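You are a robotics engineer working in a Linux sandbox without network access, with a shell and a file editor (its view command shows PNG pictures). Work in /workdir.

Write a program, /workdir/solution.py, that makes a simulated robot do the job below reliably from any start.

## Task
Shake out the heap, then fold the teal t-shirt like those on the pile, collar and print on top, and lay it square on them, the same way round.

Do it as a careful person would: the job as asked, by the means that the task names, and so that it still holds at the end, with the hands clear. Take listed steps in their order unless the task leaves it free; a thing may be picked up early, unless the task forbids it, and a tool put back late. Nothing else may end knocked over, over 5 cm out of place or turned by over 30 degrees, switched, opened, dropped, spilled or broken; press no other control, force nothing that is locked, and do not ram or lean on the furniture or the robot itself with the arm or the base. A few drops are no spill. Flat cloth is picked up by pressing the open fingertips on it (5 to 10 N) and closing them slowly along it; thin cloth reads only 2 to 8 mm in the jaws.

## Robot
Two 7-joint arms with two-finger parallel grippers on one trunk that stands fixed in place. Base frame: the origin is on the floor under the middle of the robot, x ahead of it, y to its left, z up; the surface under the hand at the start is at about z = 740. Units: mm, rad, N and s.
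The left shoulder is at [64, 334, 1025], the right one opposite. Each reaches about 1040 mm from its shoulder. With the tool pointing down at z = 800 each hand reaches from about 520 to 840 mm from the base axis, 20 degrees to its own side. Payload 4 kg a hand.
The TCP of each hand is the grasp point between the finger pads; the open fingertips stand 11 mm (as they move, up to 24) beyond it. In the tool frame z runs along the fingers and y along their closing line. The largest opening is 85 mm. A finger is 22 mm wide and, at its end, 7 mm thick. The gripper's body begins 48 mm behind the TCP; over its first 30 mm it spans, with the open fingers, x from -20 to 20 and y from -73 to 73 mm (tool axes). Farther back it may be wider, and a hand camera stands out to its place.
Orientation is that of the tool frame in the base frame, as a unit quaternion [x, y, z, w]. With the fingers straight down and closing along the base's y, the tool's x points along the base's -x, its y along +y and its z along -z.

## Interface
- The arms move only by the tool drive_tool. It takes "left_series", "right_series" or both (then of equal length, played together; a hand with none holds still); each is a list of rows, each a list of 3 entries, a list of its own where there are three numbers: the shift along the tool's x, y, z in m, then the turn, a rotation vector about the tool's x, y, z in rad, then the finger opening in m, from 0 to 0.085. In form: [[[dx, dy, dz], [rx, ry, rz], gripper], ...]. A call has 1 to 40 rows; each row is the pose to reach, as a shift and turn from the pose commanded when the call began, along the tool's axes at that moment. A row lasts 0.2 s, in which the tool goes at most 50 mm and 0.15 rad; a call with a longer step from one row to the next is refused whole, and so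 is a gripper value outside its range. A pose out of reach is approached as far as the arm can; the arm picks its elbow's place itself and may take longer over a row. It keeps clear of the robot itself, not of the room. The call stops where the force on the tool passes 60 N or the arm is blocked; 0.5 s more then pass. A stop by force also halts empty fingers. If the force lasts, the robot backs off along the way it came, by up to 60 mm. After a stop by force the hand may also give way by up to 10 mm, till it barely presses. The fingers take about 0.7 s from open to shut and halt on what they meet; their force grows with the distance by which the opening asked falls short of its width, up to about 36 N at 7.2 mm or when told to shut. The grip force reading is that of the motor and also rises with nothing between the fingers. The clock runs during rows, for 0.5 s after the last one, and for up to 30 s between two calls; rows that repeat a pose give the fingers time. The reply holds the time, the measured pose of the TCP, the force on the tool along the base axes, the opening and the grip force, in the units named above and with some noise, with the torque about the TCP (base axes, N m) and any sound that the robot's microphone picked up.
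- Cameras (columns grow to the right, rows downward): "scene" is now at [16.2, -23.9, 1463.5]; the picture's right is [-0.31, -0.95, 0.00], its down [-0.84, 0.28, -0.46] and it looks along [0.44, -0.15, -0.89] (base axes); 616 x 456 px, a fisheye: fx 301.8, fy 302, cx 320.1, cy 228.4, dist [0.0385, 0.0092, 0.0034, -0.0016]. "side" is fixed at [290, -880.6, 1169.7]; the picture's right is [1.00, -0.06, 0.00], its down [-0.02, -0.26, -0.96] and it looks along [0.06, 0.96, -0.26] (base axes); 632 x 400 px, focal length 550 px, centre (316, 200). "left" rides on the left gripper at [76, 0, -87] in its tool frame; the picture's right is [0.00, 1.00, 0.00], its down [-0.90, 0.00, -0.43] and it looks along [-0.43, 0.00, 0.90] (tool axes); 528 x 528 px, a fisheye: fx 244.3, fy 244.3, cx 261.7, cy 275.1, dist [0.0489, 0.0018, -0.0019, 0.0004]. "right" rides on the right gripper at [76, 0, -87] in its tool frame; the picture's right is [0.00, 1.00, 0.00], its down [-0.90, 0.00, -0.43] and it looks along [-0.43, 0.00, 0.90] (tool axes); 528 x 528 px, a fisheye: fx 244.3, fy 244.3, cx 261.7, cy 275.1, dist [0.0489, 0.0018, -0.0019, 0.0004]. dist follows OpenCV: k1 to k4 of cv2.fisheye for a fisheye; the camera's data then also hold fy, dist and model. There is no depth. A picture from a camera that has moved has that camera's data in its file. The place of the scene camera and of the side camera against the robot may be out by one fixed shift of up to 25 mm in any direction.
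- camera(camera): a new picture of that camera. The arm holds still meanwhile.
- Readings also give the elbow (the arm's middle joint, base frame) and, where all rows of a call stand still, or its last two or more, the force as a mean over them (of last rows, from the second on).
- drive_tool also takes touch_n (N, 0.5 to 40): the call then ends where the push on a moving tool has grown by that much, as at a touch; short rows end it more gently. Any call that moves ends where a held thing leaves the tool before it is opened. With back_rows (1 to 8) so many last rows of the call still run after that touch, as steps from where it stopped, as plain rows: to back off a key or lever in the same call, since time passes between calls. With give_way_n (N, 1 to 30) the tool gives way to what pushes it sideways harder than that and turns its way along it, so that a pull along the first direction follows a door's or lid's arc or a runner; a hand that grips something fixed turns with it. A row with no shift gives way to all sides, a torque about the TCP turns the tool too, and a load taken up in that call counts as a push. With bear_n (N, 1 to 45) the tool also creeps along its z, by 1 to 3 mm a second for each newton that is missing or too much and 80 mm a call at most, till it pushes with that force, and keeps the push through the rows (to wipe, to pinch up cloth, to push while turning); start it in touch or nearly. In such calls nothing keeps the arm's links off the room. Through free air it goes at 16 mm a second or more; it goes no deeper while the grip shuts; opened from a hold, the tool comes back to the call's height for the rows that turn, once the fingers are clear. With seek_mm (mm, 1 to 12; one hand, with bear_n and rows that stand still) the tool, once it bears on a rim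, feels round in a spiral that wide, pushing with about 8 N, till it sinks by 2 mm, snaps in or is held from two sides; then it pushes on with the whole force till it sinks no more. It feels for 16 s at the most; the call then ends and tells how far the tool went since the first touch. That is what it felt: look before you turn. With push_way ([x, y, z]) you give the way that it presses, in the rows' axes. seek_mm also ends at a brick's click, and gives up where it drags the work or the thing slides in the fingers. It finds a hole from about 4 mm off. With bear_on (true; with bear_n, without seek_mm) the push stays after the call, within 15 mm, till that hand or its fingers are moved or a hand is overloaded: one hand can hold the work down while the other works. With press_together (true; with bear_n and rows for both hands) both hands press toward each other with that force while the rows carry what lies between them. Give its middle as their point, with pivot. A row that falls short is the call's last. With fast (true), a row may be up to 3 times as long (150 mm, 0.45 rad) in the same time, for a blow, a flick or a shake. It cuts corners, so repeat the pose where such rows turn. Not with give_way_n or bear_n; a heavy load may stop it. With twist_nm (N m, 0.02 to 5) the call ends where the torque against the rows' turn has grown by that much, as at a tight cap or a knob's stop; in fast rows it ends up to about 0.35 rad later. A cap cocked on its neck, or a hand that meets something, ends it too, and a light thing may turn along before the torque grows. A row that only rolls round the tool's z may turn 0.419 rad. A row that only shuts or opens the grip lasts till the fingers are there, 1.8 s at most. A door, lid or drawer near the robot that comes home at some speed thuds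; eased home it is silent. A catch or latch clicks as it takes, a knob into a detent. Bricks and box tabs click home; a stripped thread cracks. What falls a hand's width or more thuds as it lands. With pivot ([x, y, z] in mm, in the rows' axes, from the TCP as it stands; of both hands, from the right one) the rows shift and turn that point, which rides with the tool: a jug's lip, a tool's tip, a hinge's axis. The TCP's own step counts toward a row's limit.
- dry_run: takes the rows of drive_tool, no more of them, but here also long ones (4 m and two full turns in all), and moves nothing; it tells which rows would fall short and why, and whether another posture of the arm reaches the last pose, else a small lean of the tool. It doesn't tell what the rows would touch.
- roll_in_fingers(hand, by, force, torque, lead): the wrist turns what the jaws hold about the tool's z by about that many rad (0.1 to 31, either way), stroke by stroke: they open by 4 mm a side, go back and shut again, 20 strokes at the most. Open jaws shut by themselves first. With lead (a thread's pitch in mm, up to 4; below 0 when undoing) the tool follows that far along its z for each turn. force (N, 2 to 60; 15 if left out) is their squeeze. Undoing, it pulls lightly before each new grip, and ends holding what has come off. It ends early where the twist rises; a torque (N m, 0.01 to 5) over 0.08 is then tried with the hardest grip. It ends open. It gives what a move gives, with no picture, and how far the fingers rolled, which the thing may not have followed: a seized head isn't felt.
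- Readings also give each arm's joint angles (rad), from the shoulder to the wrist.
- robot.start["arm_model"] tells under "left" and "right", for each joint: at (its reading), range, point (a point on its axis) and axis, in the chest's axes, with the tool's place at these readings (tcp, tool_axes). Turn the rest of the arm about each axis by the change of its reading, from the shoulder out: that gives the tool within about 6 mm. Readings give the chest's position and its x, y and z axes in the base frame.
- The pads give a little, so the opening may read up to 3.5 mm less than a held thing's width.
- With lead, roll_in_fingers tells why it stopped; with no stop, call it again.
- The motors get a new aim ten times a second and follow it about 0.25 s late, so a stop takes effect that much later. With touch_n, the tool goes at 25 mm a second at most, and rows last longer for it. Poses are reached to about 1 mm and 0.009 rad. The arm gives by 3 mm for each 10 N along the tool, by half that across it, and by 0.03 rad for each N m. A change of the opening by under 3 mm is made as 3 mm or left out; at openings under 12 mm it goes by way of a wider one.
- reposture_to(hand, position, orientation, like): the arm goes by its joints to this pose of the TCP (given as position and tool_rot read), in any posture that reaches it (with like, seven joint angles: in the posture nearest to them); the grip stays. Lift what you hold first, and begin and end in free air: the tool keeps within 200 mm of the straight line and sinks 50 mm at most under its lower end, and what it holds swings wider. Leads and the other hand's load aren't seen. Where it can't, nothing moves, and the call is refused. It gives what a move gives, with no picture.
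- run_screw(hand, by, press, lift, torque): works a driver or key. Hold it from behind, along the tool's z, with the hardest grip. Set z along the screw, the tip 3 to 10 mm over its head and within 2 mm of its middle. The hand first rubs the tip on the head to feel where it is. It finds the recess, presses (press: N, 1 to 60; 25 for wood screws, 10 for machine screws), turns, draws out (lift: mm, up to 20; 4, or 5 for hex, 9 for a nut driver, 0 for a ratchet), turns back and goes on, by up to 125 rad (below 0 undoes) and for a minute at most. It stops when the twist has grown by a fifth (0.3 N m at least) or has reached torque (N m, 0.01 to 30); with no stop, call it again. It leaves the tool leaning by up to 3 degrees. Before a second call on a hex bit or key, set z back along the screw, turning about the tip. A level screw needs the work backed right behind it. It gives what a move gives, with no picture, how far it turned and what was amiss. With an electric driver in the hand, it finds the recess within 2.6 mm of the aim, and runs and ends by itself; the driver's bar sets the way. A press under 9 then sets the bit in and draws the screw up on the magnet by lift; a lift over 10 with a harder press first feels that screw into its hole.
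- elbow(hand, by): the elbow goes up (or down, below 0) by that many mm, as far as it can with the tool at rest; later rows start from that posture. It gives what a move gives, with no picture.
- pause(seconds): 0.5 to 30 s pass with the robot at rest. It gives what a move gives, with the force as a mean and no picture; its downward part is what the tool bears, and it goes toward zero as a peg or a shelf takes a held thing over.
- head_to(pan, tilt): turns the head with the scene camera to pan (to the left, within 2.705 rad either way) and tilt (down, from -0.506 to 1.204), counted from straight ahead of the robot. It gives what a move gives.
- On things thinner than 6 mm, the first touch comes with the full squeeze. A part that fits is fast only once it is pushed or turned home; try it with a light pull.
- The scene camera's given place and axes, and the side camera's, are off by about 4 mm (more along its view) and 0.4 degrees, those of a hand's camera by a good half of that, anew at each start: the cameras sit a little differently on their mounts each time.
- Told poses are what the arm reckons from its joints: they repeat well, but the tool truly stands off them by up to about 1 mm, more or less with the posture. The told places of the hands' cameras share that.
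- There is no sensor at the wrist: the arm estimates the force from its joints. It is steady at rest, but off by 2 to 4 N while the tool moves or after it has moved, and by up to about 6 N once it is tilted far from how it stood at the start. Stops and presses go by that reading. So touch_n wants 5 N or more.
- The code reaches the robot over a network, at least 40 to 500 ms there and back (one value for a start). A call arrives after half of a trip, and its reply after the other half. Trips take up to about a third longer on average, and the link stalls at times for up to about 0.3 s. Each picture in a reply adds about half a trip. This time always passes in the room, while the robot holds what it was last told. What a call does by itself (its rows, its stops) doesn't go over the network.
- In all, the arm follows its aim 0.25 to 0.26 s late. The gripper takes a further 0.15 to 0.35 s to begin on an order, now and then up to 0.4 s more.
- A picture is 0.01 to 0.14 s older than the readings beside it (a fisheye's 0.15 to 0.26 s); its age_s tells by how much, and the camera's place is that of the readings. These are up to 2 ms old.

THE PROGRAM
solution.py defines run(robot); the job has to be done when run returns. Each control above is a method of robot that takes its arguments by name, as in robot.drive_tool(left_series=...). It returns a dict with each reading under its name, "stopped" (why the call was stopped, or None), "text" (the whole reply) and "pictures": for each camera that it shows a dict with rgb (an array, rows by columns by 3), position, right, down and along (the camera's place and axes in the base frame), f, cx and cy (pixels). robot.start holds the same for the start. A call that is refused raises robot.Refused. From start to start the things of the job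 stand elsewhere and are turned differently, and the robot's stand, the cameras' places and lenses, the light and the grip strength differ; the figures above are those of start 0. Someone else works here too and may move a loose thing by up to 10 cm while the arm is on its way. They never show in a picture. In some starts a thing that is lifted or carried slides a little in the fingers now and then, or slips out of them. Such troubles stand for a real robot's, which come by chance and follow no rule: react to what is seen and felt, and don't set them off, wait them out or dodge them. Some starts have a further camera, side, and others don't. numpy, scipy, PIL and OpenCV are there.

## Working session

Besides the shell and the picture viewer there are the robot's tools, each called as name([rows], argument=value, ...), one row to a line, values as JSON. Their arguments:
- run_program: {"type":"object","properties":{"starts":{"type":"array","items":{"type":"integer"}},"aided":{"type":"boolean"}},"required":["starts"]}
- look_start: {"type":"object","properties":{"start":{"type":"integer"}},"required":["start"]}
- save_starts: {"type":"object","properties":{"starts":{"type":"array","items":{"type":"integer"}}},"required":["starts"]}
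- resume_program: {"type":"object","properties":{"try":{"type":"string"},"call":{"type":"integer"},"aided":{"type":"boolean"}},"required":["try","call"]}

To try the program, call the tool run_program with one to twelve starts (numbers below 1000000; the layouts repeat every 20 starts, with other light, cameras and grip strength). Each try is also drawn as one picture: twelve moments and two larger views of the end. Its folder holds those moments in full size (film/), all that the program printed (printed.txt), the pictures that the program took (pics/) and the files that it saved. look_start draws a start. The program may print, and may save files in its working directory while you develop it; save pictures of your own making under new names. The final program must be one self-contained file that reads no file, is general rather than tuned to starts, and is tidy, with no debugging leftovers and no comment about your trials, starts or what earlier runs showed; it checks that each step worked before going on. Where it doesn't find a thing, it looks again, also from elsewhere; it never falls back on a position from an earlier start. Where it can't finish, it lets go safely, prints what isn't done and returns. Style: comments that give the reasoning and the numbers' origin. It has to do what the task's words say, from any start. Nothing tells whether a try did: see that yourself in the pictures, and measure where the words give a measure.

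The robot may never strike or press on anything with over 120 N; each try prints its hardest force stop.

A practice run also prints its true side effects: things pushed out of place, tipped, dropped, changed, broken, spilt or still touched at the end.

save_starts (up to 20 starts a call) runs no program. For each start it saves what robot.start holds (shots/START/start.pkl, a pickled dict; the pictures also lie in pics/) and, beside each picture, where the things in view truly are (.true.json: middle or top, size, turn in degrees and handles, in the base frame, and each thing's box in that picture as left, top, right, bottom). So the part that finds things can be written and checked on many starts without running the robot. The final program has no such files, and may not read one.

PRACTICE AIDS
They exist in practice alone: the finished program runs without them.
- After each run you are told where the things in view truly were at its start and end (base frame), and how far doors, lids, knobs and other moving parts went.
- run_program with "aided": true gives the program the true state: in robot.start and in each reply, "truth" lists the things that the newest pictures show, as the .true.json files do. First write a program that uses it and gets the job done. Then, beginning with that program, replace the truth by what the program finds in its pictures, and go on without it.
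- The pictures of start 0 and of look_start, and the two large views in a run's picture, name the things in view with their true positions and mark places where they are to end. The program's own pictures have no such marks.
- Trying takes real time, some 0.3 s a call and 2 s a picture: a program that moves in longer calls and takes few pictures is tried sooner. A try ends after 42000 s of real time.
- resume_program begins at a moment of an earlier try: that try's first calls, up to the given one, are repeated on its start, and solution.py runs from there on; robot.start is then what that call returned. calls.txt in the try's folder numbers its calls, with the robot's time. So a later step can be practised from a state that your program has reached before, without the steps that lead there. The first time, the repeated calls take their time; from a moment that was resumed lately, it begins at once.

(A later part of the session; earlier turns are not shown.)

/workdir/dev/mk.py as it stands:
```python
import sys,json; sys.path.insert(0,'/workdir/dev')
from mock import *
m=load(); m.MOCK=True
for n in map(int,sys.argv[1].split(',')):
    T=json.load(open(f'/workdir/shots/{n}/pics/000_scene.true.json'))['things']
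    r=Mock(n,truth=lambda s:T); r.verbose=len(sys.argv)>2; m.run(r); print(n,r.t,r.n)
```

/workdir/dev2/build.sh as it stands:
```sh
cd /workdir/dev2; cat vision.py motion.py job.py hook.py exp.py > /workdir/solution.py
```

```bash
cd /workdir/dev2; cat job.py
```

```text
# --------------------------------------------------------------------- job
class Lay:
    """The face-up shirt on the table, measured in its own frame."""

    def __init__(self, chart, guess, left=None, right=None):
        points, normals = rim(outline(left, right))
        frame, self.score = fit(chart, points, normals, guess)
        # The sleeves and sides lie as they please; the collar tells the middle.
        collar = (points[:, 0] < 50) & (abs(points[:, 1]) < 125)
        self.frame, self.collar = fit(chart, points[collar], normals[collar], frame,
                                      ((6, 30, 0), (3, 6, 0), (2, 2, 0)))
        self.t, self.s = np.meshgrid(np.arange(-60, 780, 2.0), np.arange(-420, 421, 2.0), indexing='ij')
        self.cloth = largest(read(chart, self.frame.at(self.t, self.s)) > 0)

    def edge(self, side, t0, t1):
        """How far out the cloth reaches on that side, between t0 and t1."""
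        rows = (self.t[:, 0] >= t0) & (self.t[:, 0] <= t1)
        return np.median(np.where(self.cloth, side * self.s, -999)[rows].max(1)) + 1

    def end(self, s, way=1):
        """The t of the hem (way 1) or of the shoulder (way -1) around s."""
        columns = abs(self.s[0] - s) <= 12
        return way * (np.median(np.where(self.cloth, way * self.t, -999)[:, columns].max(0)) + 1)


class Job(Arms):
    PARKED = {'left': [430, 420, 1060], 'right': [430, -620, 1060]}
    LIFT = 200
    STRETCH = 6
    LEAN = 40
    RIDGE = 40
    PEEL = 200
    WIDE = 7
    SLIDE = 15
    GRIP_S = 85
    SPREAD = 4
    BITE = 60

    def __init__(self, robot):
        super().__init__(robot)
        self.pile = None

    # -- looking
    def survey(self, *places, z=TABLE + 4, hide_pile=True):
        """A map from the right hand's camera, held 450 over each place."""
        pictures = []
        for x, y in places:
            self.move(right=self.at('right', [x - 76, y, 1090], camera=0, grip=85), step=90, hold=1)
            pictures.append(self.look('right'))
        return plan(pictures, z, self.pile if hide_pile else None)

    def find_pile(self):
        """Searches for the pile, then measures it from straight above, where
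        its outline is that at about 20 below its top."""
        points, normals = rim(outline(HALF_FOLDED, HALF_FOLDED, FOLDED_LENGTH))
        places = [(480, -480), (480, -800), (760, -480), (480, -120)]
        if self.pile is not None:
            places.insert(0, self.pile.at(FOLDED_LENGTH / 2, 0))
        for place in places:
            try:
                for _ in range(3):
                    chart = self.survey(place, z=PILE_TOP - 20, hide_pile=False)
                    pile, score = fit(chart, points, normals, search_pile(chart))
                    middle = pile.at(FOLDED_LENGTH / 2, 0)
                    if score > 0.5 and np.linalg.norm(middle - place) < 40:
                        self.pile = pile
                        return
                    place = middle
            except Trouble:
                continue
        raise Trouble('the pile was not found')

    def lane(self):
        """The y midway between the table's left edge and the pile."""
        edge = self.pile.at([0, FOLDED_LENGTH], HALF_FOLDED)[:, 1].max()
        return np.clip((TABLE_LEFT + edge) / 2, -130, -72)

    # -- shaking out
    def take_end(self):
        """The right hand pinches the end that sticks out farthest."""
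        places = [(450, -150), (750, -150), (750, -550), (450, -850)]
        for _ in range(4):
            for place in places:
                try:
                    middle = GRID[cloth_in(self.survey(place))].mean(0)
                    break
                except Trouble:
                    continue
            else:
                raise Trouble('the shirt was not found')
            if np.linalg.norm(middle - place) > 30:
                places.insert(0, middle)
            cloth = cloth_in(self.survey(middle, z=TABLE + 10))
            tip = loose_end(cloth)
            spot, outward = corner_of(cloth, tip, 18)
            self.move(right=self.over('right', [*spot, 930], heading(outward) + 90, 85), step=90, hold=1)
            # It may have been moved meanwhile: is the tip still the tip?
            chart = plan([self.look('right')], TABLE + 10, self.pile)
            if read(chart, np.array([spot]))[0] > 0 > read(chart, np.array([tip + 25 * outward]))[0]:
                self.move(right=self.over('right', [*spot, 800], heading(outward) + 90))
                self.pinch('right')
                return
        raise Trouble('the shirt does not stay in place')

    def lowest(self, axis):
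        """The camera's place and a point on its ray to 25 above the lowest tip
        of the hanging shirt, which is sought in the upright plane of the axis."""
        picture = self.look('left')
        across = towards(heading(axis - picture['position'][:2]) + 90)
        z, s = np.meshgrid(np.arange(930, 1450, 2.0), np.arange(-250, 250, 2.0), indexing='ij')
        points = np.dstack([axis + s[..., None] * across, z])
        cloth = largest(sample(tealness(picture), project(picture, points)) > 0)
        row = cloth.any(1).argmax()
        if cloth[:-20].sum() < 500:
            raise Trouble('nothing hangs from the right hand')
        labels, _ = ndimage.label(cloth[:row + 13])
        return picture['position'], points[row + 12, labels[-1] == labels[row].max()].mean(0)

    def take_lowest(self):
        """Hung by one corner, a shirt's lowest point is the corner opposite. The
        left hand takes it from the side; returns the length between the hands."""
        axis = np.array([600.0, -200.0])

        def beside(spot, back, azimuth, grip=85):
            # Level, with the camera underneath, clear of the cloth.
            return np.array([*(spot[:2] - back * towards(azimuth)), spot[2], azimuth, 0, -180, grip])

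        eye = np.r_[axis, 1070]
        self.move(right=[self.shifted('right', [0, 0, 140])]
                  + [self.at('right', [*axis, z], roll=0) for z in (1150, 1450, 1780)],
                  left=[self.at('left', [480, 280, 1060], roll=-100, grip=85),
                        [560, 245, 1040, -90, 75, -180, 85], [600, 130, 1045, -90, 35, -180, 85],
                        beside(eye, 217, -95)], step=70)
        self.shake('right')
        rays = []
        for azimuth, hold in ((-100, 5), (-65, 1)):
            self.move(left=beside(eye, 137, azimuth), hold=hold)
            origin, point = self.lowest(axis)
            rays.append((origin, unit(point - origin)))
        (a, u), (b, v) = rays
        i, j = np.linalg.lstsq(np.c_[u, -v], b - a, rcond=None)[0]
        spot = (a + i * u + b + j * v) / 2
        if np.linalg.norm(spot[:2] - axis) > 130:
            raise Trouble('the two views of the lowest tip disagree')
        self.move(left=[beside(spot, 67, -80), beside(spot, -26, -80)])
        self.move(left=self.shifted('left', grip=0), hold=2)
        self.check_hold(*HANDS)
        return np.linalg.norm(self.pose['right'][:3] - spot)

    def sweep(self, ys, path, step=70, **pose):
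        """Both hands along the same (x, z) path, each at its own y."""
        self.move(step=step, **{hand: [self.at(hand, [x, y, z], **pose) for x, z in path]
                                for hand, y in zip(HANDS, ys)})
        self.check_hold(*HANDS)

    def take_sleeve(self, diagonal):
        """Stretched along its diagonal and laid away from the robot, the shirt
        trails its other sleeve on the table. The left hand changes over to it."""
        ys = (250, 250 - (diagonal - 12))
        self.move(left=[self.at('left', [580, 50, 1130], -180, azimuth=-80, slope=45),
                        self.at('left', [520, ys[0] - 30, 1330], -90)],
                  right=[self.at('right', [560, -340, 1560], -45),
                         self.at('right', [520, ys[1] + 30, 1330], -90)], step=70)
        self.sweep(ys, [(520, 1330)] * 3, step=45)
        self.sweep(ys, [(380, 1300), (400, 1200), (800, 930)])
        self.move(left=self.at('left', [800, 160, 810]), step=70)
        self.move(left=self.shifted('left', grip=50), hold=2)
        self.move(left=[self.shifted('left', [0, 0, 140]),
                        self.at('left', [500, 0, 1000], camera=0, grip=85)], step=90, hold=1)
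        cloth = cloth_in(plan([self.look('left')], pile=self.pile))
        spot, outward = corner_of(cloth, extreme(cloth, [-1, 0.25]))
        self.move(left=self.over('left', [*spot, 790], heading(outward) + 90), step=70)
        self.pinch('left')

    def release(self, away, opening=30):
        """Opens only as far as frees the ridge, and draws off sideways and up."""
        self.move(**{hand: self.shifted(hand, grip=opening) for hand in away}, hold=3)
        with suppress(Trouble):                      # empty hands may fall short
            self.move(**{hand: [self.shifted(hand, [*way, 15]), self.shifted(hand, [*way, 75])]
                         for hand, way in away.items()})

    def take_hem(self):
        """Hung by both sleeves and laid away from the robot, the shirt shows
        its hem corners. The hands change over to those."""
        y = self.lane()
        self.move(left=[self.shifted('left', [0, 0, 120]), self.at('left', [520, y + 300, 1420], 90)],
                  right=[self.shifted('right', [0, 0, 70]), self.at('right', [520, y - 300, 1420], -90)],
                  step=70)
        ys = (y + 325, y - 325)                      # the sleeve tips are 710 apart
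        self.sweep(ys, [(520, 1420)] * 2, step=45)
        self.shake(*HANDS)
        self.sweep(ys, [(300, 1360), (250, 1280), (280, 1190), (560, 890), (800, 800), (815, 765)])
        self.release({hand: [0, 20 * SIDE[hand]] for hand in HANDS}, 40)
        self.move(step=90, hold=1, **{hand: self.at(hand, [360, y + 220 * SIDE[hand], 1020], camera=0, grip=85)
                                      for hand in HANDS})
        cloth = cloth_in(plan([self.look(hand) for hand in HANDS], pile=self.pile))
        spots = {hand: corner_of(cloth, extreme(cloth, [-1, 0.8 * SIDE[hand]]), 25)[0] for hand in HANDS}
        hem = spots['left'] - spots['right']
        if not 380 < np.linalg.norm(hem) < 480:
            raise Trouble('the hem does not lie open')
        self.move(step=90, **{hand: [self.at(hand, [*spots[hand], z], camera=heading(-SIDE[hand] * hem),
                                             grip=PINCH, slope=90) for z in (850, 790)] for hand in HANDS})
        self.pinch(*HANDS)

    def lay_flat(self):
        """Hung by the hem, the collar falls open. Laid towards the robot, the
        shirt comes down face up with the collar away, as on the pile."""
        y = self.lane()
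        ys = (y + 221, y - 221)
        self.move(step=70, **{hand: [self.shifted(hand, [0, 0, 120]),
                                     self.at(hand, [450, y - 5 * SIDE[hand], 1200], 70 * SIDE[hand]),
                                     self.at(hand, [520, y, 1540], 70 * SIDE[hand])]
                              for hand, y in zip(HANDS, ys)})
        self.shake(*HANDS)
        self.sweep(ys, [(750, 1500), (900, 1470), (955, 1425)], step=55)
        self.sweep(ys, [(945, 1385), (770, 1210), (600, 1040), (450, 900), (330, 795), (275, 756)], step=55)
        self.release({hand: [-15, 0] for hand in HANDS})
        return Frame([275 + LENGTH - 30, y], 0)

    # -- folding
    def measure(self, guess, left=None, right=None):
        y = guess.origin[1]
        self.move(step=90,
                  left=[self.at('left', [np.clip(self.pose['left'][X], 380, 680), max(self.pose['left'][Y], y + 150), 950]),
                        self.at('left', self.PARKED['left'], 0)],
                  right=[self.at('right', [np.clip(self.pose['right'][X], 380, 680), min(self.pose['right'][Y], y - 100), 950]),
                         self.at('right', [370, y, 1090], camera=0, grip=85)])
        lay = Lay(self.survey((446, y), (760, y)), guess, left, right)
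        if lay.collar < 0.3:
            raise Trouble('the shirt does not lie flat')
        return lay

    def tuck(self, lay, side, at_shoulder, at_hem, slide):
        """Folds one side under."""
        far, near = HANDS[::side]
        frame = lay.frame
        grips = {far: (lay.end(side * at_shoulder, -1) + 22, side * at_shoulder),
                 near: (lay.end(side * at_hem) - 22, side * at_hem)}
        spots = {hand: frame.at(*grips[hand]) for hand in HANDS}
        line = unit(spots[far] - spots[near])
        outward = side * np.array([-line[1], line[0]])
        closing = heading(outward)
        hover = self.over(far, [*spots[far], 785], closing, self.RIDGE)
        hover[SLOPE] = min(hover[SLOPE], 50)
        self.move(step=90, **{far: [self.at(far, [640, spots[far][1] + 120 * side, 980], 0, grip=self.RIDGE),
                                    hover + [-20, 0, 65, 0, 0, 0, 0], hover],
                              near: [self.over(near, [400, spots[near][1] - 200 * side, 950], closing, self.RIDGE),
                                     self.over(near, [*spots[near], 850], closing, self.RIDGE),
                                     self.over(near, [*spots[near], 785], closing, self.RIDGE)]})
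        self.pinch(*HANDS)
        start = dict(self.pose)
        taut = {far: line * self.STRETCH / 2, near: -line * self.STRETCH / 2}
        ridge = self.RIDGE / 2 - 3
        ways = {hand: [] for hand in HANDS}
        for height, inward, late in ((15, 15, 0), (self.LIFT, self.LIFT, 0), (self.LIFT, self.LIFT, 0),
                                     (self.LIFT / 2, self.LIFT / 2, 0.3), (35, 25, 0.7), (16, 0, 1)):
            for hand in HANDS:
                spot = spots[hand] + taut[hand] + outward * (slide * late - ridge - inward)
                pose = np.r_[spot, TABLE + height, start[hand][3:]]
                if hand == far:
                    lean = self.LEAN * late + 45 * (1 - late) if height > 15 else 0
                    pose = with_axes(pose, Rotation.from_rotvec(np.r_[line, 0] * np.radians(-side * lean)) * axes(pose))
                    pose[Z] = max(pose[Z], resting(np.r_[pose[:GRIP], 30], TABLE + 3)[Z])
                ways[hand].append(pose)
        self.move(**{hand: way[:3] for hand, way in ways.items()}, step=40)
        self.check_hold(*HANDS)
        self.move(**{hand: way[3:] for hand, way in ways.items()}, step=35)
        self.check_hold(*HANDS)
        self.release({hand: outward * 14 for hand in HANDS})
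        return Frame(frame.origin + outward * slide, frame.angle)

    def fold_sides(self, guess):
        lay = self.measure(guess)
        width = HALF_FOLDED + self.WIDE
        hem_middle = (lay.edge(1, 560, 620) - lay.edge(-1, 560, 620)) / 2
        slide = max(30, 150 - lay.frame.at(LENGTH, hem_middle + width)[1])
        guess = self.tuck(lay, 1, width, width + np.clip(hem_middle, -15, 15), slide)
        lay = self.measure(guess, left=HALF_FOLDED)
        hem_middle = lay.edge(1, 520, 620) - lay.edge(1, 70, 200)
        guess = self.tuck(lay, -1, HALF_FOLDED + 3, HALF_FOLDED + 3 - hem_middle, self.SLIDE)
        return self.measure(guess, HALF_FOLDED, HALF_FOLDED)

    def stack(self, lay):
        """Lifted across its middle, the strip folds in half by its own weight."""
        self.find_pile()
        frame, pile = lay.frame, self.pile
        crease = FOLDED_LENGTH + 10
        centre = (lay.edge(1, crease - 40, crease + 40) - lay.edge(-1, crease - 40, crease + 40)) / 2

        def on_table(hand, t, z, grip=None):
            s = centre + SIDE[hand] * (self.GRIP_S + (self.SPREAD if grip is None else 0))
            pose = self.at(hand, [*frame.at(t, s), z], camera=frame.angle - 90, grip=grip)
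            if hand == 'left':
                azimuth = np.interp(z, [900, 1100], [frame.angle - 90, pose[AZIMUTH] - 35])
                pose = self.at(hand, pose[:3], camera=frame.angle - 90, grip=grip, azimuth=azimuth)
                pose[SLOPE] = min(pose[SLOPE], 62)
            return pose

        def on_pile(hand, t, z):
            tip = [*pile.at(t, SIDE[hand] * (self.GRIP_S + self.SPREAD)), PILE_TOP + z]
            pose = self.at(hand, tip, camera=pile.angle - 90)
            if hand == 'left':
                # At the near edge its wrist swings out, past the right shoulder.
                swing = np.interp(t, [150, 350], [0, -12])
                pose = self.at(hand, tip, camera=pile.angle - 90, azimuth=pose[AZIMUTH] + swing)
                pose[SLOPE] = min(pose[SLOPE], 62)
            return pose

        self.move(step=90, **{hand: [on_table(hand, crease, z, self.BITE) for z in (900, 795)] for hand in HANDS})
        self.pinch(*HANDS)
        self.move(**{hand: [on_table(hand, crease - self.PEEL * k, TABLE + 390 * k) for k in (0.1, 0.5, 1)]
                     for hand in HANDS}, step=40, hold=2)
        self.check_hold(*HANDS)
        hang = crease - (self.BITE / 2 - 4)
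        self.move(**{hand: [on_table(hand, crease - min(self.PEEL, 60), 1190),
                            on_pile(hand, 60, hang + 55), on_pile(hand, -8, hang + 35)]
                     for hand in HANDS}, step=35, hold=6)
        self.check_hold(*HANDS)
        with suppress(Trouble):
            self.move(**{hand: [on_pile(hand, t, z) for t, z in
                                ((-10, hang), (hang / 2 - 5, hang / 2), (hang - 35, 45), (hang - 2, 18))]
                         for hand in HANDS}, step=35)
        self.release({hand: -pile.up * 14 for hand in HANDS}, 36)
        self.move(step=90, left=[self.at('left', [380, -250, 950]), self.at('left', self.PARKED['left'], 0)],
                  right=[self.shifted('right', [0, 0, 120]),
                         self.at('right', [*pile.at(FOLDED_LENGTH / 2 + 76, 0), 1090], camera=0, grip=85)])

    def begin(self):
        # Elbows up and wrists straight, the posture that all poses here assume.
        self.reposture('left', self.at('left', [480, 280, 1060], -100, grip=85), [0.3, 0.3, 0.2, 1.4, 0, 1.4, -1.6])
        self.reposture('right', self.at('right', [404, -480, 1090], camera=0, grip=85), [-0.4, 0.2, 0, 1.4, 0, 1.5, 0.4])
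        self.robot.head_to(pan=-0.05, tilt=0.68)
        self.find_pile()

    def work(self):
        self.begin()
        self.take_end()
        self.take_sleeve(self.take_lowest())
        self.take_hem()
        self.stack(self.fold_sides(self.lay_flat()))
```

```bash
cd /workdir/dev2; cat hook.py; cat exp.py; cat mk.py; cat ../dev/vv.py; ls /workdir /workdir/dev
```

```text
# ------------------------------------------------------------ development
import time, pickle, json, sys, traceback
MOCK = False
np.set_printoptions(precision=1, suppress=True, linewidth=200)
class Spy:
    """logs every call"""
    def __init__(s, robot):
        s.r = robot; s.start = robot.start; s.Refused = robot.Refused; s.n = 0; s.t0 = time.time(); s.f = open('log.txt', 'w'); s.truth = None; s.piles = None; s.note(robot.start); s.tag = ''
    def say(s, *a): print(*a, file=s.f, flush=True)
    def note(s, r):
        T = r.get('truth') or []
        for t in T:
            if t['name'] == 'teal t-shirt': s.truth = t
        p = [t for t in T if t['name'].startswith('folded') and t['centre'][2] > 760]
        if p: s.piles = p[0]
    def __getattr__(s, name):
        def call(**k):
            r = getattr(s.r, name)(**k); s.n += 1; s.note(r)
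            st = [f.name for f in traceback.extract_stack()[:-1] if f.name not in ('call', 'play', 'move', 'look', 'run', 'work', '<listcomp>', '<dictcomp>', 'sweep', 'snap') and 'solution' in f.filename]
            if name == 'camera':
                c = k['camera']; tag = s.tag or st[0]; s.tag = ''
                s.say(f'#{s.n} pic {c} {tag}', *([s.truth['own_corners'], s.truth['neck'], s.truth['top_z']] if s.truth else []))
                if not MOCK: pickle.dump((s.n, c, tag, r['pictures'][c], s.truth, s.piles), open(f'p{s.n:03d}_{c}_{tag}.pkl', 'wb'))
            else:
                rows = len(k.get('left_series') or k.get('right_series') or [])
                s.say(f"#{s.n} [{time.time()-s.t0:.0f}s {r['clock']:.1f}] {name[:5]} {'/'.join(st)} ({rows})", *[f"| {h[0]} {r[h+'_position']} F{r[h+'_ft_force']} o{r[h+'_opening']}" for h in HANDS], 'STOP ' + str(r['stopped']) if r.get('stopped') else '')
                s.say('   q', r['left_joint angles'], r['right_joint angles'])
                if 'short' in r['text'][:400] or 'could not' in r['text'][:400]: s.say('   TEXT', r['text'][:400].replace('\n', ' '))
            return r
        return call
def local_view(pics, f, z, res, T, S):
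    t, s = np.meshgrid(np.arange(*T, res), np.arange(S[1], S[0], -res), indexing='ij'); P = np.dstack([f.at(t, s), np.full(t.shape, z)])
    im = np.zeros(t.shape + (3,), np.uint8); best = np.zeros(t.shape)
    for p in pics:
        uv = project(p, P); d = P - p['position']; w = -d[..., 2] / np.linalg.norm(d, axis=2) * (uv[..., 1] - p["cy"] < 38); k = w > best
        im[k] = cv2.remap(p['rgb'], uv[..., 0], uv[..., 1], cv2.INTER_CUBIC)[k]; best[k] = w[k]
    return im, (lambda t, s: (int(round((S[1] - s) / res)), int(round((t - T[0]) / res))))
def dots(im, px, poly, col=(255, 0, 0)):
    for t, s in rim(poly, 8)[0]: cv2.circle(im, px(t, s), 0, col, -1)
    return im
class Dev(Job):
    seen = []; k = 0
    def say(s, *a): s.robot.say(*a)
    def look(s, c):
        p = super().look(c); s.seen = s.seen[-3:] + [p]; return p
    def snap(s, tag, c='scene'):
        s.robot.tag = tag; return s.robot.camera(camera=c)['pictures'][c]
    def keep(s, tag, im):
        s.k += 1; cv2.imwrite(f'v{s.k:02d}_{tag}.png', np.ascontiguousarray(im[:, :, ::-1]))
    def play(s, rows, fast):
        super().play(rows, fast); s.say('   st', json.dumps({h: v.round(3).tolist() for h, v in s.pose.items()}))
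    def find_pile(s):
        super().find_pile(); t = s.robot.piles
        if t: s.say('PILE', s.pile.origin, round(s.pile.angle, 1), 'true centre at', np.array(s.pile.local(np.array(t['centre'], float))), round(wrap(t['yaw'] + 90 - s.pile.angle), 1))
    def measure(s, guess, left=None, right=None):
        try: L = super().measure(guess, left, right)
        except Trouble:
            s.keep('lost', local_view(s.seen[-2:], guess, 744, 2, (-60, 760), (-380, 380))[0]); raise
        tag = 'A' if left is None else 'B' if right is None else 'C'
        s.say('LAY', tag, L.frame.origin, round(L.frame.angle, 1), round(L.score, 2), round(L.collar, 2), 'l', np.array([L.edge(1, t, t + 40) for t in range(60, 660, 112)]), 'r', np.array([L.edge(-1, t, t + 40) for t in range(60, 660, 112)]), 'end', np.array([L.end(v) for v in (100, 0, -100)]))
        if not MOCK:
            S = (-380, 380) if tag == 'A' else (-380, 200) if tag == 'B' else (-200, 200)
            im, px = local_view(s.seen[-2:], L.frame, 744, 1.5, (-40, 730), S); s.keep(tag, dots(im, px, outline(left, right)))
        return L
    def check_hold(s, *hands):
        name = traceback.extract_stack()[-2].name; super().check_hold(*hands)
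        if name in s.SNAP: s.snap(name)
    SNAP = ('tuck', 'stack', 'shake')
    def final(s):
        s.robot.pause(seconds=2); p = s.snap('final', 'right'); s.snap('final')
        if not MOCK:
            im, px = local_view([p], s.pile, 792, 1, (-50, 420), (-200, 200)); s.keep('final', dots(im, px, outline(HALF_FOLDED, HALF_FOLDED, FOLDED_LENGTH)))
        T = s.robot.truth
        if T: s.say('END corners', np.array(s.pile.local(np.array(T['corners'], float))).T.round().tolist(), 'own', np.array(s.pile.local(np.array(T['own_corners'], float))).T.round().tolist(), 'neck', np.array(s.pile.local(np.array(T['neck'], float))), 'top', T['top_z'], T['lies_open'])
def layout(spy):
    ref = [(406,-610),(416,-560),(414,-598),(421,-587),(435,-561),(406,-501),(408,-532),(395,-496),(432,-518),(430,-562),(420,-571),(439,-627),(419,-476),(420,-507),(441,-590),(403,-558),(428,-560),(412,-510),(410,-636),(420,-560)]
    T = spy.piles['centre']; return int(np.argmin([np.hypot(T[0] - a, T[1] - b) for a, b in ref]))
def run(robot):
    spy = Spy(robot); j = Dev(spy); V = layout(spy)
    P = {0:(170,20,8, 85,60,200,4), 1:(200,20,8, 70,60,200,4), 2:(170,28,8, 100,60,200,4), 3:(200,28,8, 85,44,200,4),
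        4:(170,20,22, 85,75,200,4), 5:(200,20,22, 85,60,0,4), 7:(170,28,22, 70,75,280,4), 8:(200,28,22, 119,70,200,8),
        9:(185,24,15, 100,75,100,8), 10:(185,24,35, 62,60,100,0), 12:(185,14,35, 85,60,280,8), 18:(230,24,15, 75,60,100,8)}.get(V,(185,24,15,85,60,200,4))
    j.LIFT, j.STRETCH, j.SLIDE, j.GRIP_S, j.BITE, j.PEEL, j.SPREAD = P
    j.say('variant', V, P)
    try:
        j.work(); j.final()
    except Trouble as e:
        j.say('TROUBLE', e); print('trouble', e); j.snap('trouble')
"""kinematic check with scripted maps"""
import sys,json,traceback; sys.path.insert(0,'/workdir/dev')
from mock import *
import cv2
m=load(); m.MOCK=True; cur={}
def paint(*polys):
    M=np.full(m.GRID.shape[:2],-1,np.float32)
    for p in polys: cv2.fillPoly(M,[((np.array(p,float)-m.CORNER)/m.CELL)[:,::-1].round().astype(np.int32)],1.)
    return M
def plan(pics,z=744,pile=None):
    fr=sys._getframe(); names=[]; loc={}
    while fr: names.append(fr.f_code.co_name); loc.setdefault(fr.f_code.co_name,fr.f_locals); fr=fr.f_back
    if 'find_pile' in names or 'inspect' in names: return paint(cur['pile'].at(*m.outline(141,141,362).T))
    if 'take_end' in names:
        a=np.linspace(0,2*np.pi,30); c=np.array([390,-140.]); sg=cur['turn']
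        return paint(c+100*np.c_[np.cos(a),np.sin(a)],c+sg*np.array([[60,0],[90,125],[0,60]]))
    if 'take_sleeve' in names: return paint([(520,60),(680,90),(780,200),(800,-450),(600,-230)])
    if 'take_hem' in names:
        y=loc['take_hem']['y']; return paint([(310,y+238),(800,y+238),(800,y-238),(335,y-238)])
    L=loc['measure']; return paint(L['guess'].at(*m.outline(L.get('left'),L.get('right')).T))
m.plan=plan
def lowest(s,axis):
    return s.pose['left'][:3]-110*m.pointing(s.pose['left'])-[0,0,76],np.r_[axis,1040]
m.Job.lowest=lowest
if hasattr(m,'has_print'): m.has_print=lambda *a: sys._getframe(1).f_code.co_name!='take_sleeve'
for n in map(int,sys.argv[1].split(',')):
    T=json.load(open(f'/workdir/shots/{n}/pics/000_scene.true.json'))['things']
    t=[t for t in T if t['name'].startswith('folded')][0]; a=t['yaw']+90; cur['pile']=m.Frame(np.array(t['centre'][:2])+180*m.towards(a),a); cur['turn']=-1 if n in(3,8,10,17) else 1
    r=Mock(n,truth=lambda s:T); r.verbose=len(sys.argv)>2; print('== layout',n); m.run(r); print(n,round(r.t),r.n)
import sys,glob,re,cv2,numpy as np
from mont import tile,label,runs
from geo import save
ims=[]; sc=float(sys.argv[3]); pat=sys.argv[4].split(',') if len(sys.argv)>4 else ['']
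for r in sys.argv[1].split(','):
  for d in (runs(r) if '_' not in r else ['/workdir/runs/'+r]):
    for f in sorted(glob.glob(d+'/v*.png')):
        t=f.split('/')[-1][:-4]
        if not any(t.endswith(p) for p in pat): continue
        im=cv2.imread(f)[:,:,::-1]
        if im.shape[1]>600: im=im[:,:430]
        ims.append(label(cv2.resize(im,None,fx=sc,fy=sc,interpolation=cv2.INTER_AREA),d.split('start')[-1]+' '+t))
save('/workdir/view/a.png',tile(ims,int(sys.argv[2])))
/workdir:
dev
dev2
pics
runs
shots
solution.py
start0
view

/workdir/dev:
__pycache__
bot.py
bot2.py
bot3.py
fold.py
geo.py
kin.py
mk.py
mock.py
mont.py
orth.py
per.py
see.py
vv.py
```

```bash
cd /workdir/dev; python3 vv.py 009 5 0.8 _final; cat mont.py; ls /workdir/runs | tail -15; ls /workdir/runs/009*start0 /workdir/runs/009*start0/* | head -100
```

```text
import sys,glob,pickle,numpy as np,cv2,re
from geo import *
def runs(r): return sorted(glob.glob(f'/workdir/runs/{r}_start*'),key=lambda d:int(re.findall(r'start(\d+)',d)[0]))
def get(d,tag):
    f=sorted(glob.glob(f'{d}/p*_{tag}.pkl')); return [pickle.load(open(x,'rb')) for x in f]
def tile(ims,cols):
    h=max(i.shape[0] for i in ims); w=max(i.shape[1] for i in ims)
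    ims=[np.pad(i,((0,h-i.shape[0]),(0,w-i.shape[1]),(0,0))) for i in ims]
    ims+=[ims[0]*0]*(-len(ims)%cols)
    return np.vstack([np.hstack(ims[i:i+cols]) for i in range(0,len(ims),cols)])
def label(im,t):
    im=np.ascontiguousarray(im); cv2.putText(im,t,(3,16),0,0.55,(255,0,0),2); return im
def marks(im,p,T):
    if T:
        for c,n in zip(T['own_corners']+[T['neck']],['H0','H1','S2','S3','N']):
            q=tuple(int(v) for v in project(p,np.array(c))); cv2.circle(im,q,2,(255,0,0),-1); cv2.putText(im,n,(q[0]+3,q[1]),0,0.35,(255,255,0),1)
    return im
if __name__=='__main__':
    r=sys.argv[1]; tags=sys.argv[2].split(','); cols=int(sys.argv[3]); sc=float(sys.argv[4]); sel=sys.argv[5].split(',') if len(sys.argv)>5 else None
    ims=[]
    for d in runs(r):
        n=re.findall(r'start(\d+)',d)[0]
        if sel and n not in sel: continue
        for t in tags:
            for g in get(d,t)[:1] or [None]:
                if g is None: ims.append(np.zeros((10,10,3),np.uint8)); continue
                im=marks(g[3]['rgb'].copy(),g[3],g[4])
                if g[1]=='scene': im=im[:,100:560]
                ims.append(label(cv2.resize(im,None,fx=sc,fy=sc,interpolation=cv2.INTER_AREA),n+' '+t))
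    save('/workdir/view/a.png',tile(ims,cols))
006_start9
007_start2
008_start5
009_start0
009_start1
009_start10
009_start12
009_start18
009_start2
009_start3
009_start4
009_start5
009_start7
009_start8
009_start9
/workdir/runs/009_start0/calls.txt
/workdir/runs/009_start0/film.png
/workdir/runs/009_start0/log.txt
/workdir/runs/009_start0/p005_right_begin.pkl
/workdir/runs/009_start0/p007_right_begin.pkl
/workdir/runs/009_start0/p009_right_take_end.pkl
/workdir/runs/009_start0/p011_right_take_end.pkl
/workdir/runs/009_start0/p013_right_take_end.pkl
/workdir/runs/009_start0/p019_scene_shake.pkl
/workdir/runs/009_start0/p021_left_take_lowest.pkl
/workdir/runs/009_start0/p023_left_take_lowest.pkl
/workdir/runs/009_start0/p032_left_take_sleeve.pkl
/workdir/runs/009_start0/p039_scene_shake.pkl
/workdir/runs/009_start0/p044_left_take_hem.pkl
/workdir/runs/009_start0/p045_right_take_hem.pkl
/workdir/runs/009_start0/p051_scene_shake.pkl
/workdir/runs/009_start0/p058_right_fold_sides.pkl
/workdir/runs/009_start0/p060_right_fold_sides.pkl
/workdir/runs/009_start0/p065_scene_tuck.pkl
/workdir/runs/009_start0/p067_scene_tuck.pkl
/workdir/runs/009_start0/p072_right_fold_sides.pkl
/workdir/runs/009_start0/p074_right_fold_sides.pkl
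/workdir/runs/009_start0/p079_scene_tuck.pkl
/workdir/runs/009_start0/p081_scene_tuck.pkl
/workdir/runs/009_start0/p086_right_fold_sides.pkl
/workdir/runs/009_start0/p088_right_fold_sides.pkl
/workdir/runs/009_start0/p090_right_stack.pkl
/workdir/runs/009_start0/p095_scene_stack.pkl
/workdir/runs/009_start0/p097_scene_stack.pkl
/workdir/runs/009_start0/p099_scene_stack.pkl
/workdir/runs/009_start0/p104_right_final.pkl
/workdir/runs/009_start0/p105_scene_final.pkl
/workdir/runs/009_start0/printed.txt
/workdir/runs/009_start0/solution.py
/workdir/runs/009_start0/v01_A.png
/workdir/runs/009_start0/v02_B.png
/workdir/runs/009_start0/v03_C.png
/workdir/runs/009_start0/v04_final.png

/workdir/runs/009_start0:
calls.txt
film
film.png
log.txt
p005_right_begin.pkl
p007_right_begin.pkl
p009_right_take_end.pkl
p011_right_take_end.pkl
p013_right_take_end.pkl
p019_scene_shake.pkl
p021_left_take_lowest.pkl
p023_left_take_lowest.pkl
p032_left_take_sleeve.pkl
p039_scene_shake.pkl
p044_left_take_hem.pkl
p045_right_take_hem.pkl
p051_scene_shake.pkl
p058_right_fold_sides.pkl
p060_right_fold_sides.pkl
p065_scene_tuck.pkl
p067_scene_tuck.pkl
p072_right_fold_sides.pkl
p074_right_fold_sides.pkl
p079_scene_tuck.pkl
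p081_scene_tuck.pkl
p086_right_fold_sides.pkl
p088_right_fold_sides.pkl
p090_right_stack.pkl
p095_scene_stack.pkl
p097_scene_stack.pkl
p099_scene_stack.pkl
p104_right_final.pkl
p105_scene_final.pkl
pics
printed.txt
solution.py
v01_A.png
v02_B.png
v03_C.png
v04_final.png

/workdir/runs/009_start0/film:
00_0s.png
01_28s.png
02_52s.png
03_71s.png
04_90s.png
05_102s.png
06_126s.png
07_148s.png
08_171s.png
09_190s.png
10_220s.png
11_233s.png

/workdir/runs/009_start0/pics:
000_left.json
000_left.png
000_right.json
000_right.png
```

View /workdir/view/a.png

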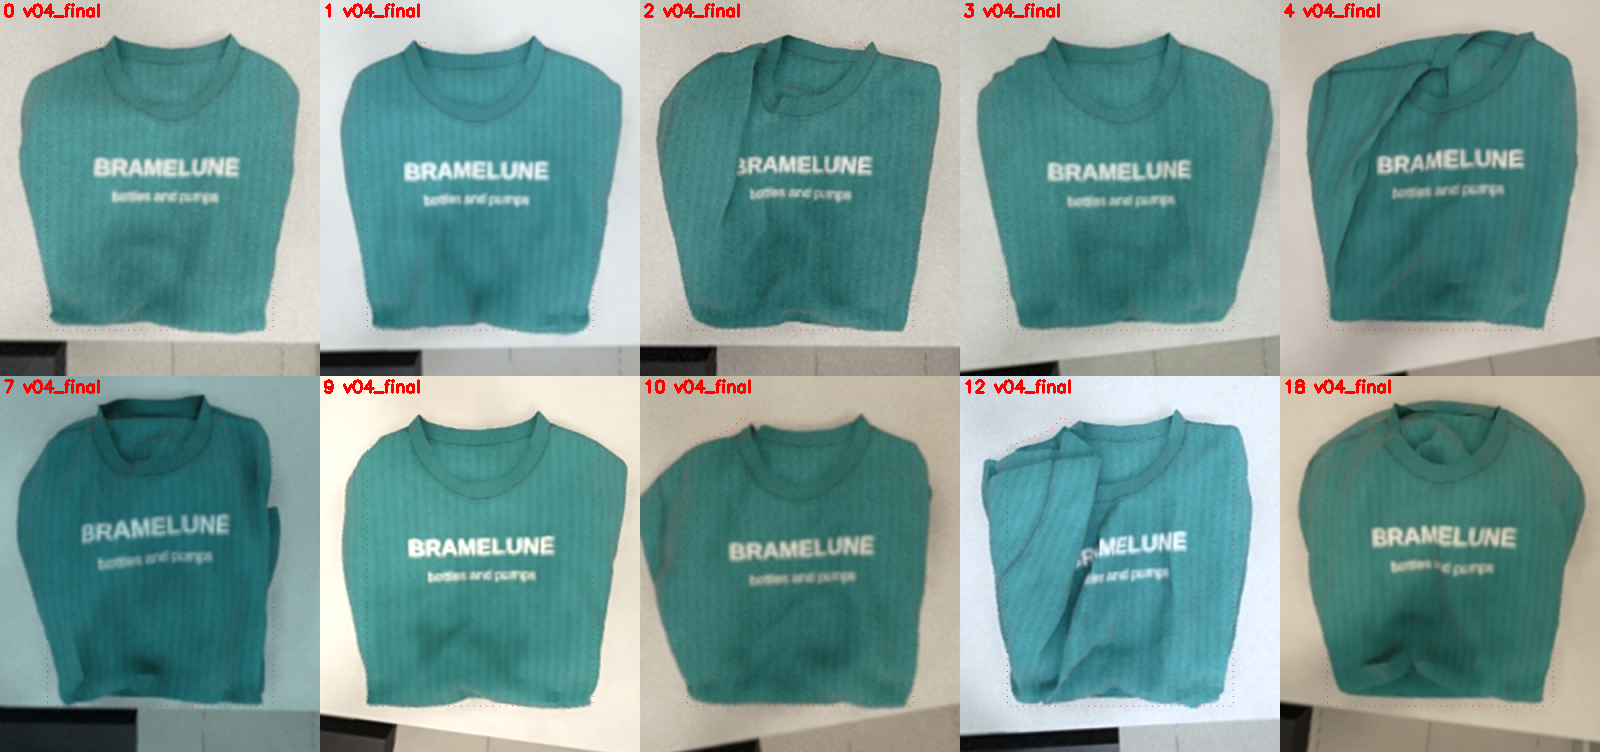

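```bash
cd /workdir/dev2; sed -i 's/10:(185,24,35, 62,60,100,0), 12:(185,14,35, 85,60,280,8)/12:(185,24,35, 62,60,100,0), 10:(185,14,35, 85,60,280,8)/' exp.py; cat exp.py; sh build.sh; python3 mk.py 10,12 2>&1 | tail -20
```

```text
def run(robot):
    spy = Spy(robot); j = Dev(spy); V = layout(spy)
    P = {0:(170,20,8, 85,60,200,4), 1:(200,20,8, 70,60,200,4), 2:(170,28,8, 100,60,200,4), 3:(200,28,8, 85,44,200,4),
        4:(170,20,22, 85,75,200,4), 5:(200,20,22, 85,60,0,4), 7:(170,28,22, 70,75,280,4), 8:(200,28,22, 119,70,200,8),
        9:(185,24,15, 100,75,100,8), 12:(185,24,35, 62,60,100,0), 10:(185,14,35, 85,60,280,8), 18:(230,24,15, 75,60,100,8)}.get(V,(185,24,15,85,60,200,4))
    j.LIFT, j.STRETCH, j.SLIDE, j.GRIP_S, j.BITE, j.PEEL, j.SPREAD = P
    j.say('variant', V, P)
    try:
        j.work(); j.final()
    except Trouble as e:
        j.say('TROUBLE', e); print('trouble', e); j.snap('trouble')
== layout 10
['take_lowest', 'shake'] call 18: err 0 dq 0.72 clear [561. 235.] [-0.2  1.  -0.3  1.3 -1.3  1.5 -0.9] [-0.2  0.1 -0.7  0.5  0.4  0.7 -0.1]
['take_hem', 'shake'] call 36: err 0 dq 0.61 clear [438. 235.] [-0.2  0.2 -0.8  0.5  0.3  1.8  1.5] [-0.6  0.2 -0.6  0.5  0.2  1.8  1.5]
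['lay_flat', 'shake'] call 48: err 0 dq 0.86 clear [281. 145.] [-0.2  0.2 -1.1  0.5  0.4  1.5  1.1] [-0.9  0.1 -1.1  0.5  0.2  1.5  1.2]
10 185 102
== layout 12
['take_lowest', 'shake'] call 18: err 0 dq 0.87 clear [560. 231.] [-0.2  1.  -0.3  1.3 -1.3  1.5 -0.9] [-0.3  0.2 -0.8  0.5  0.4  0.7 -0.2]
['take_hem', 'shake'] call 36: err 0 dq 0.62 clear [434. 229.] [-0.3  0.2 -0.8  0.5  0.3  1.8  1.5] [-0.6  0.2 -0.7  0.5  0.3  1.8  1.5]
['lay_flat', 'shake'] call 48: err 0 dq 0.88 clear [280. 139.] [-0.4  0.1 -1.1  0.5  0.4  1.5  1.1] [-0.9  0.1 -1.2  0.5  0.3  1.5  1.1]
['stack'] call 96: err 0 dq 0.22 clear [ 34. 165.] [ 0.9  1.1 -0.8  1.2  1.   0.7 -0.2] [-0.8  0.4 -0.   2.4  0.   0.4 -0.8]
12 183 102
```

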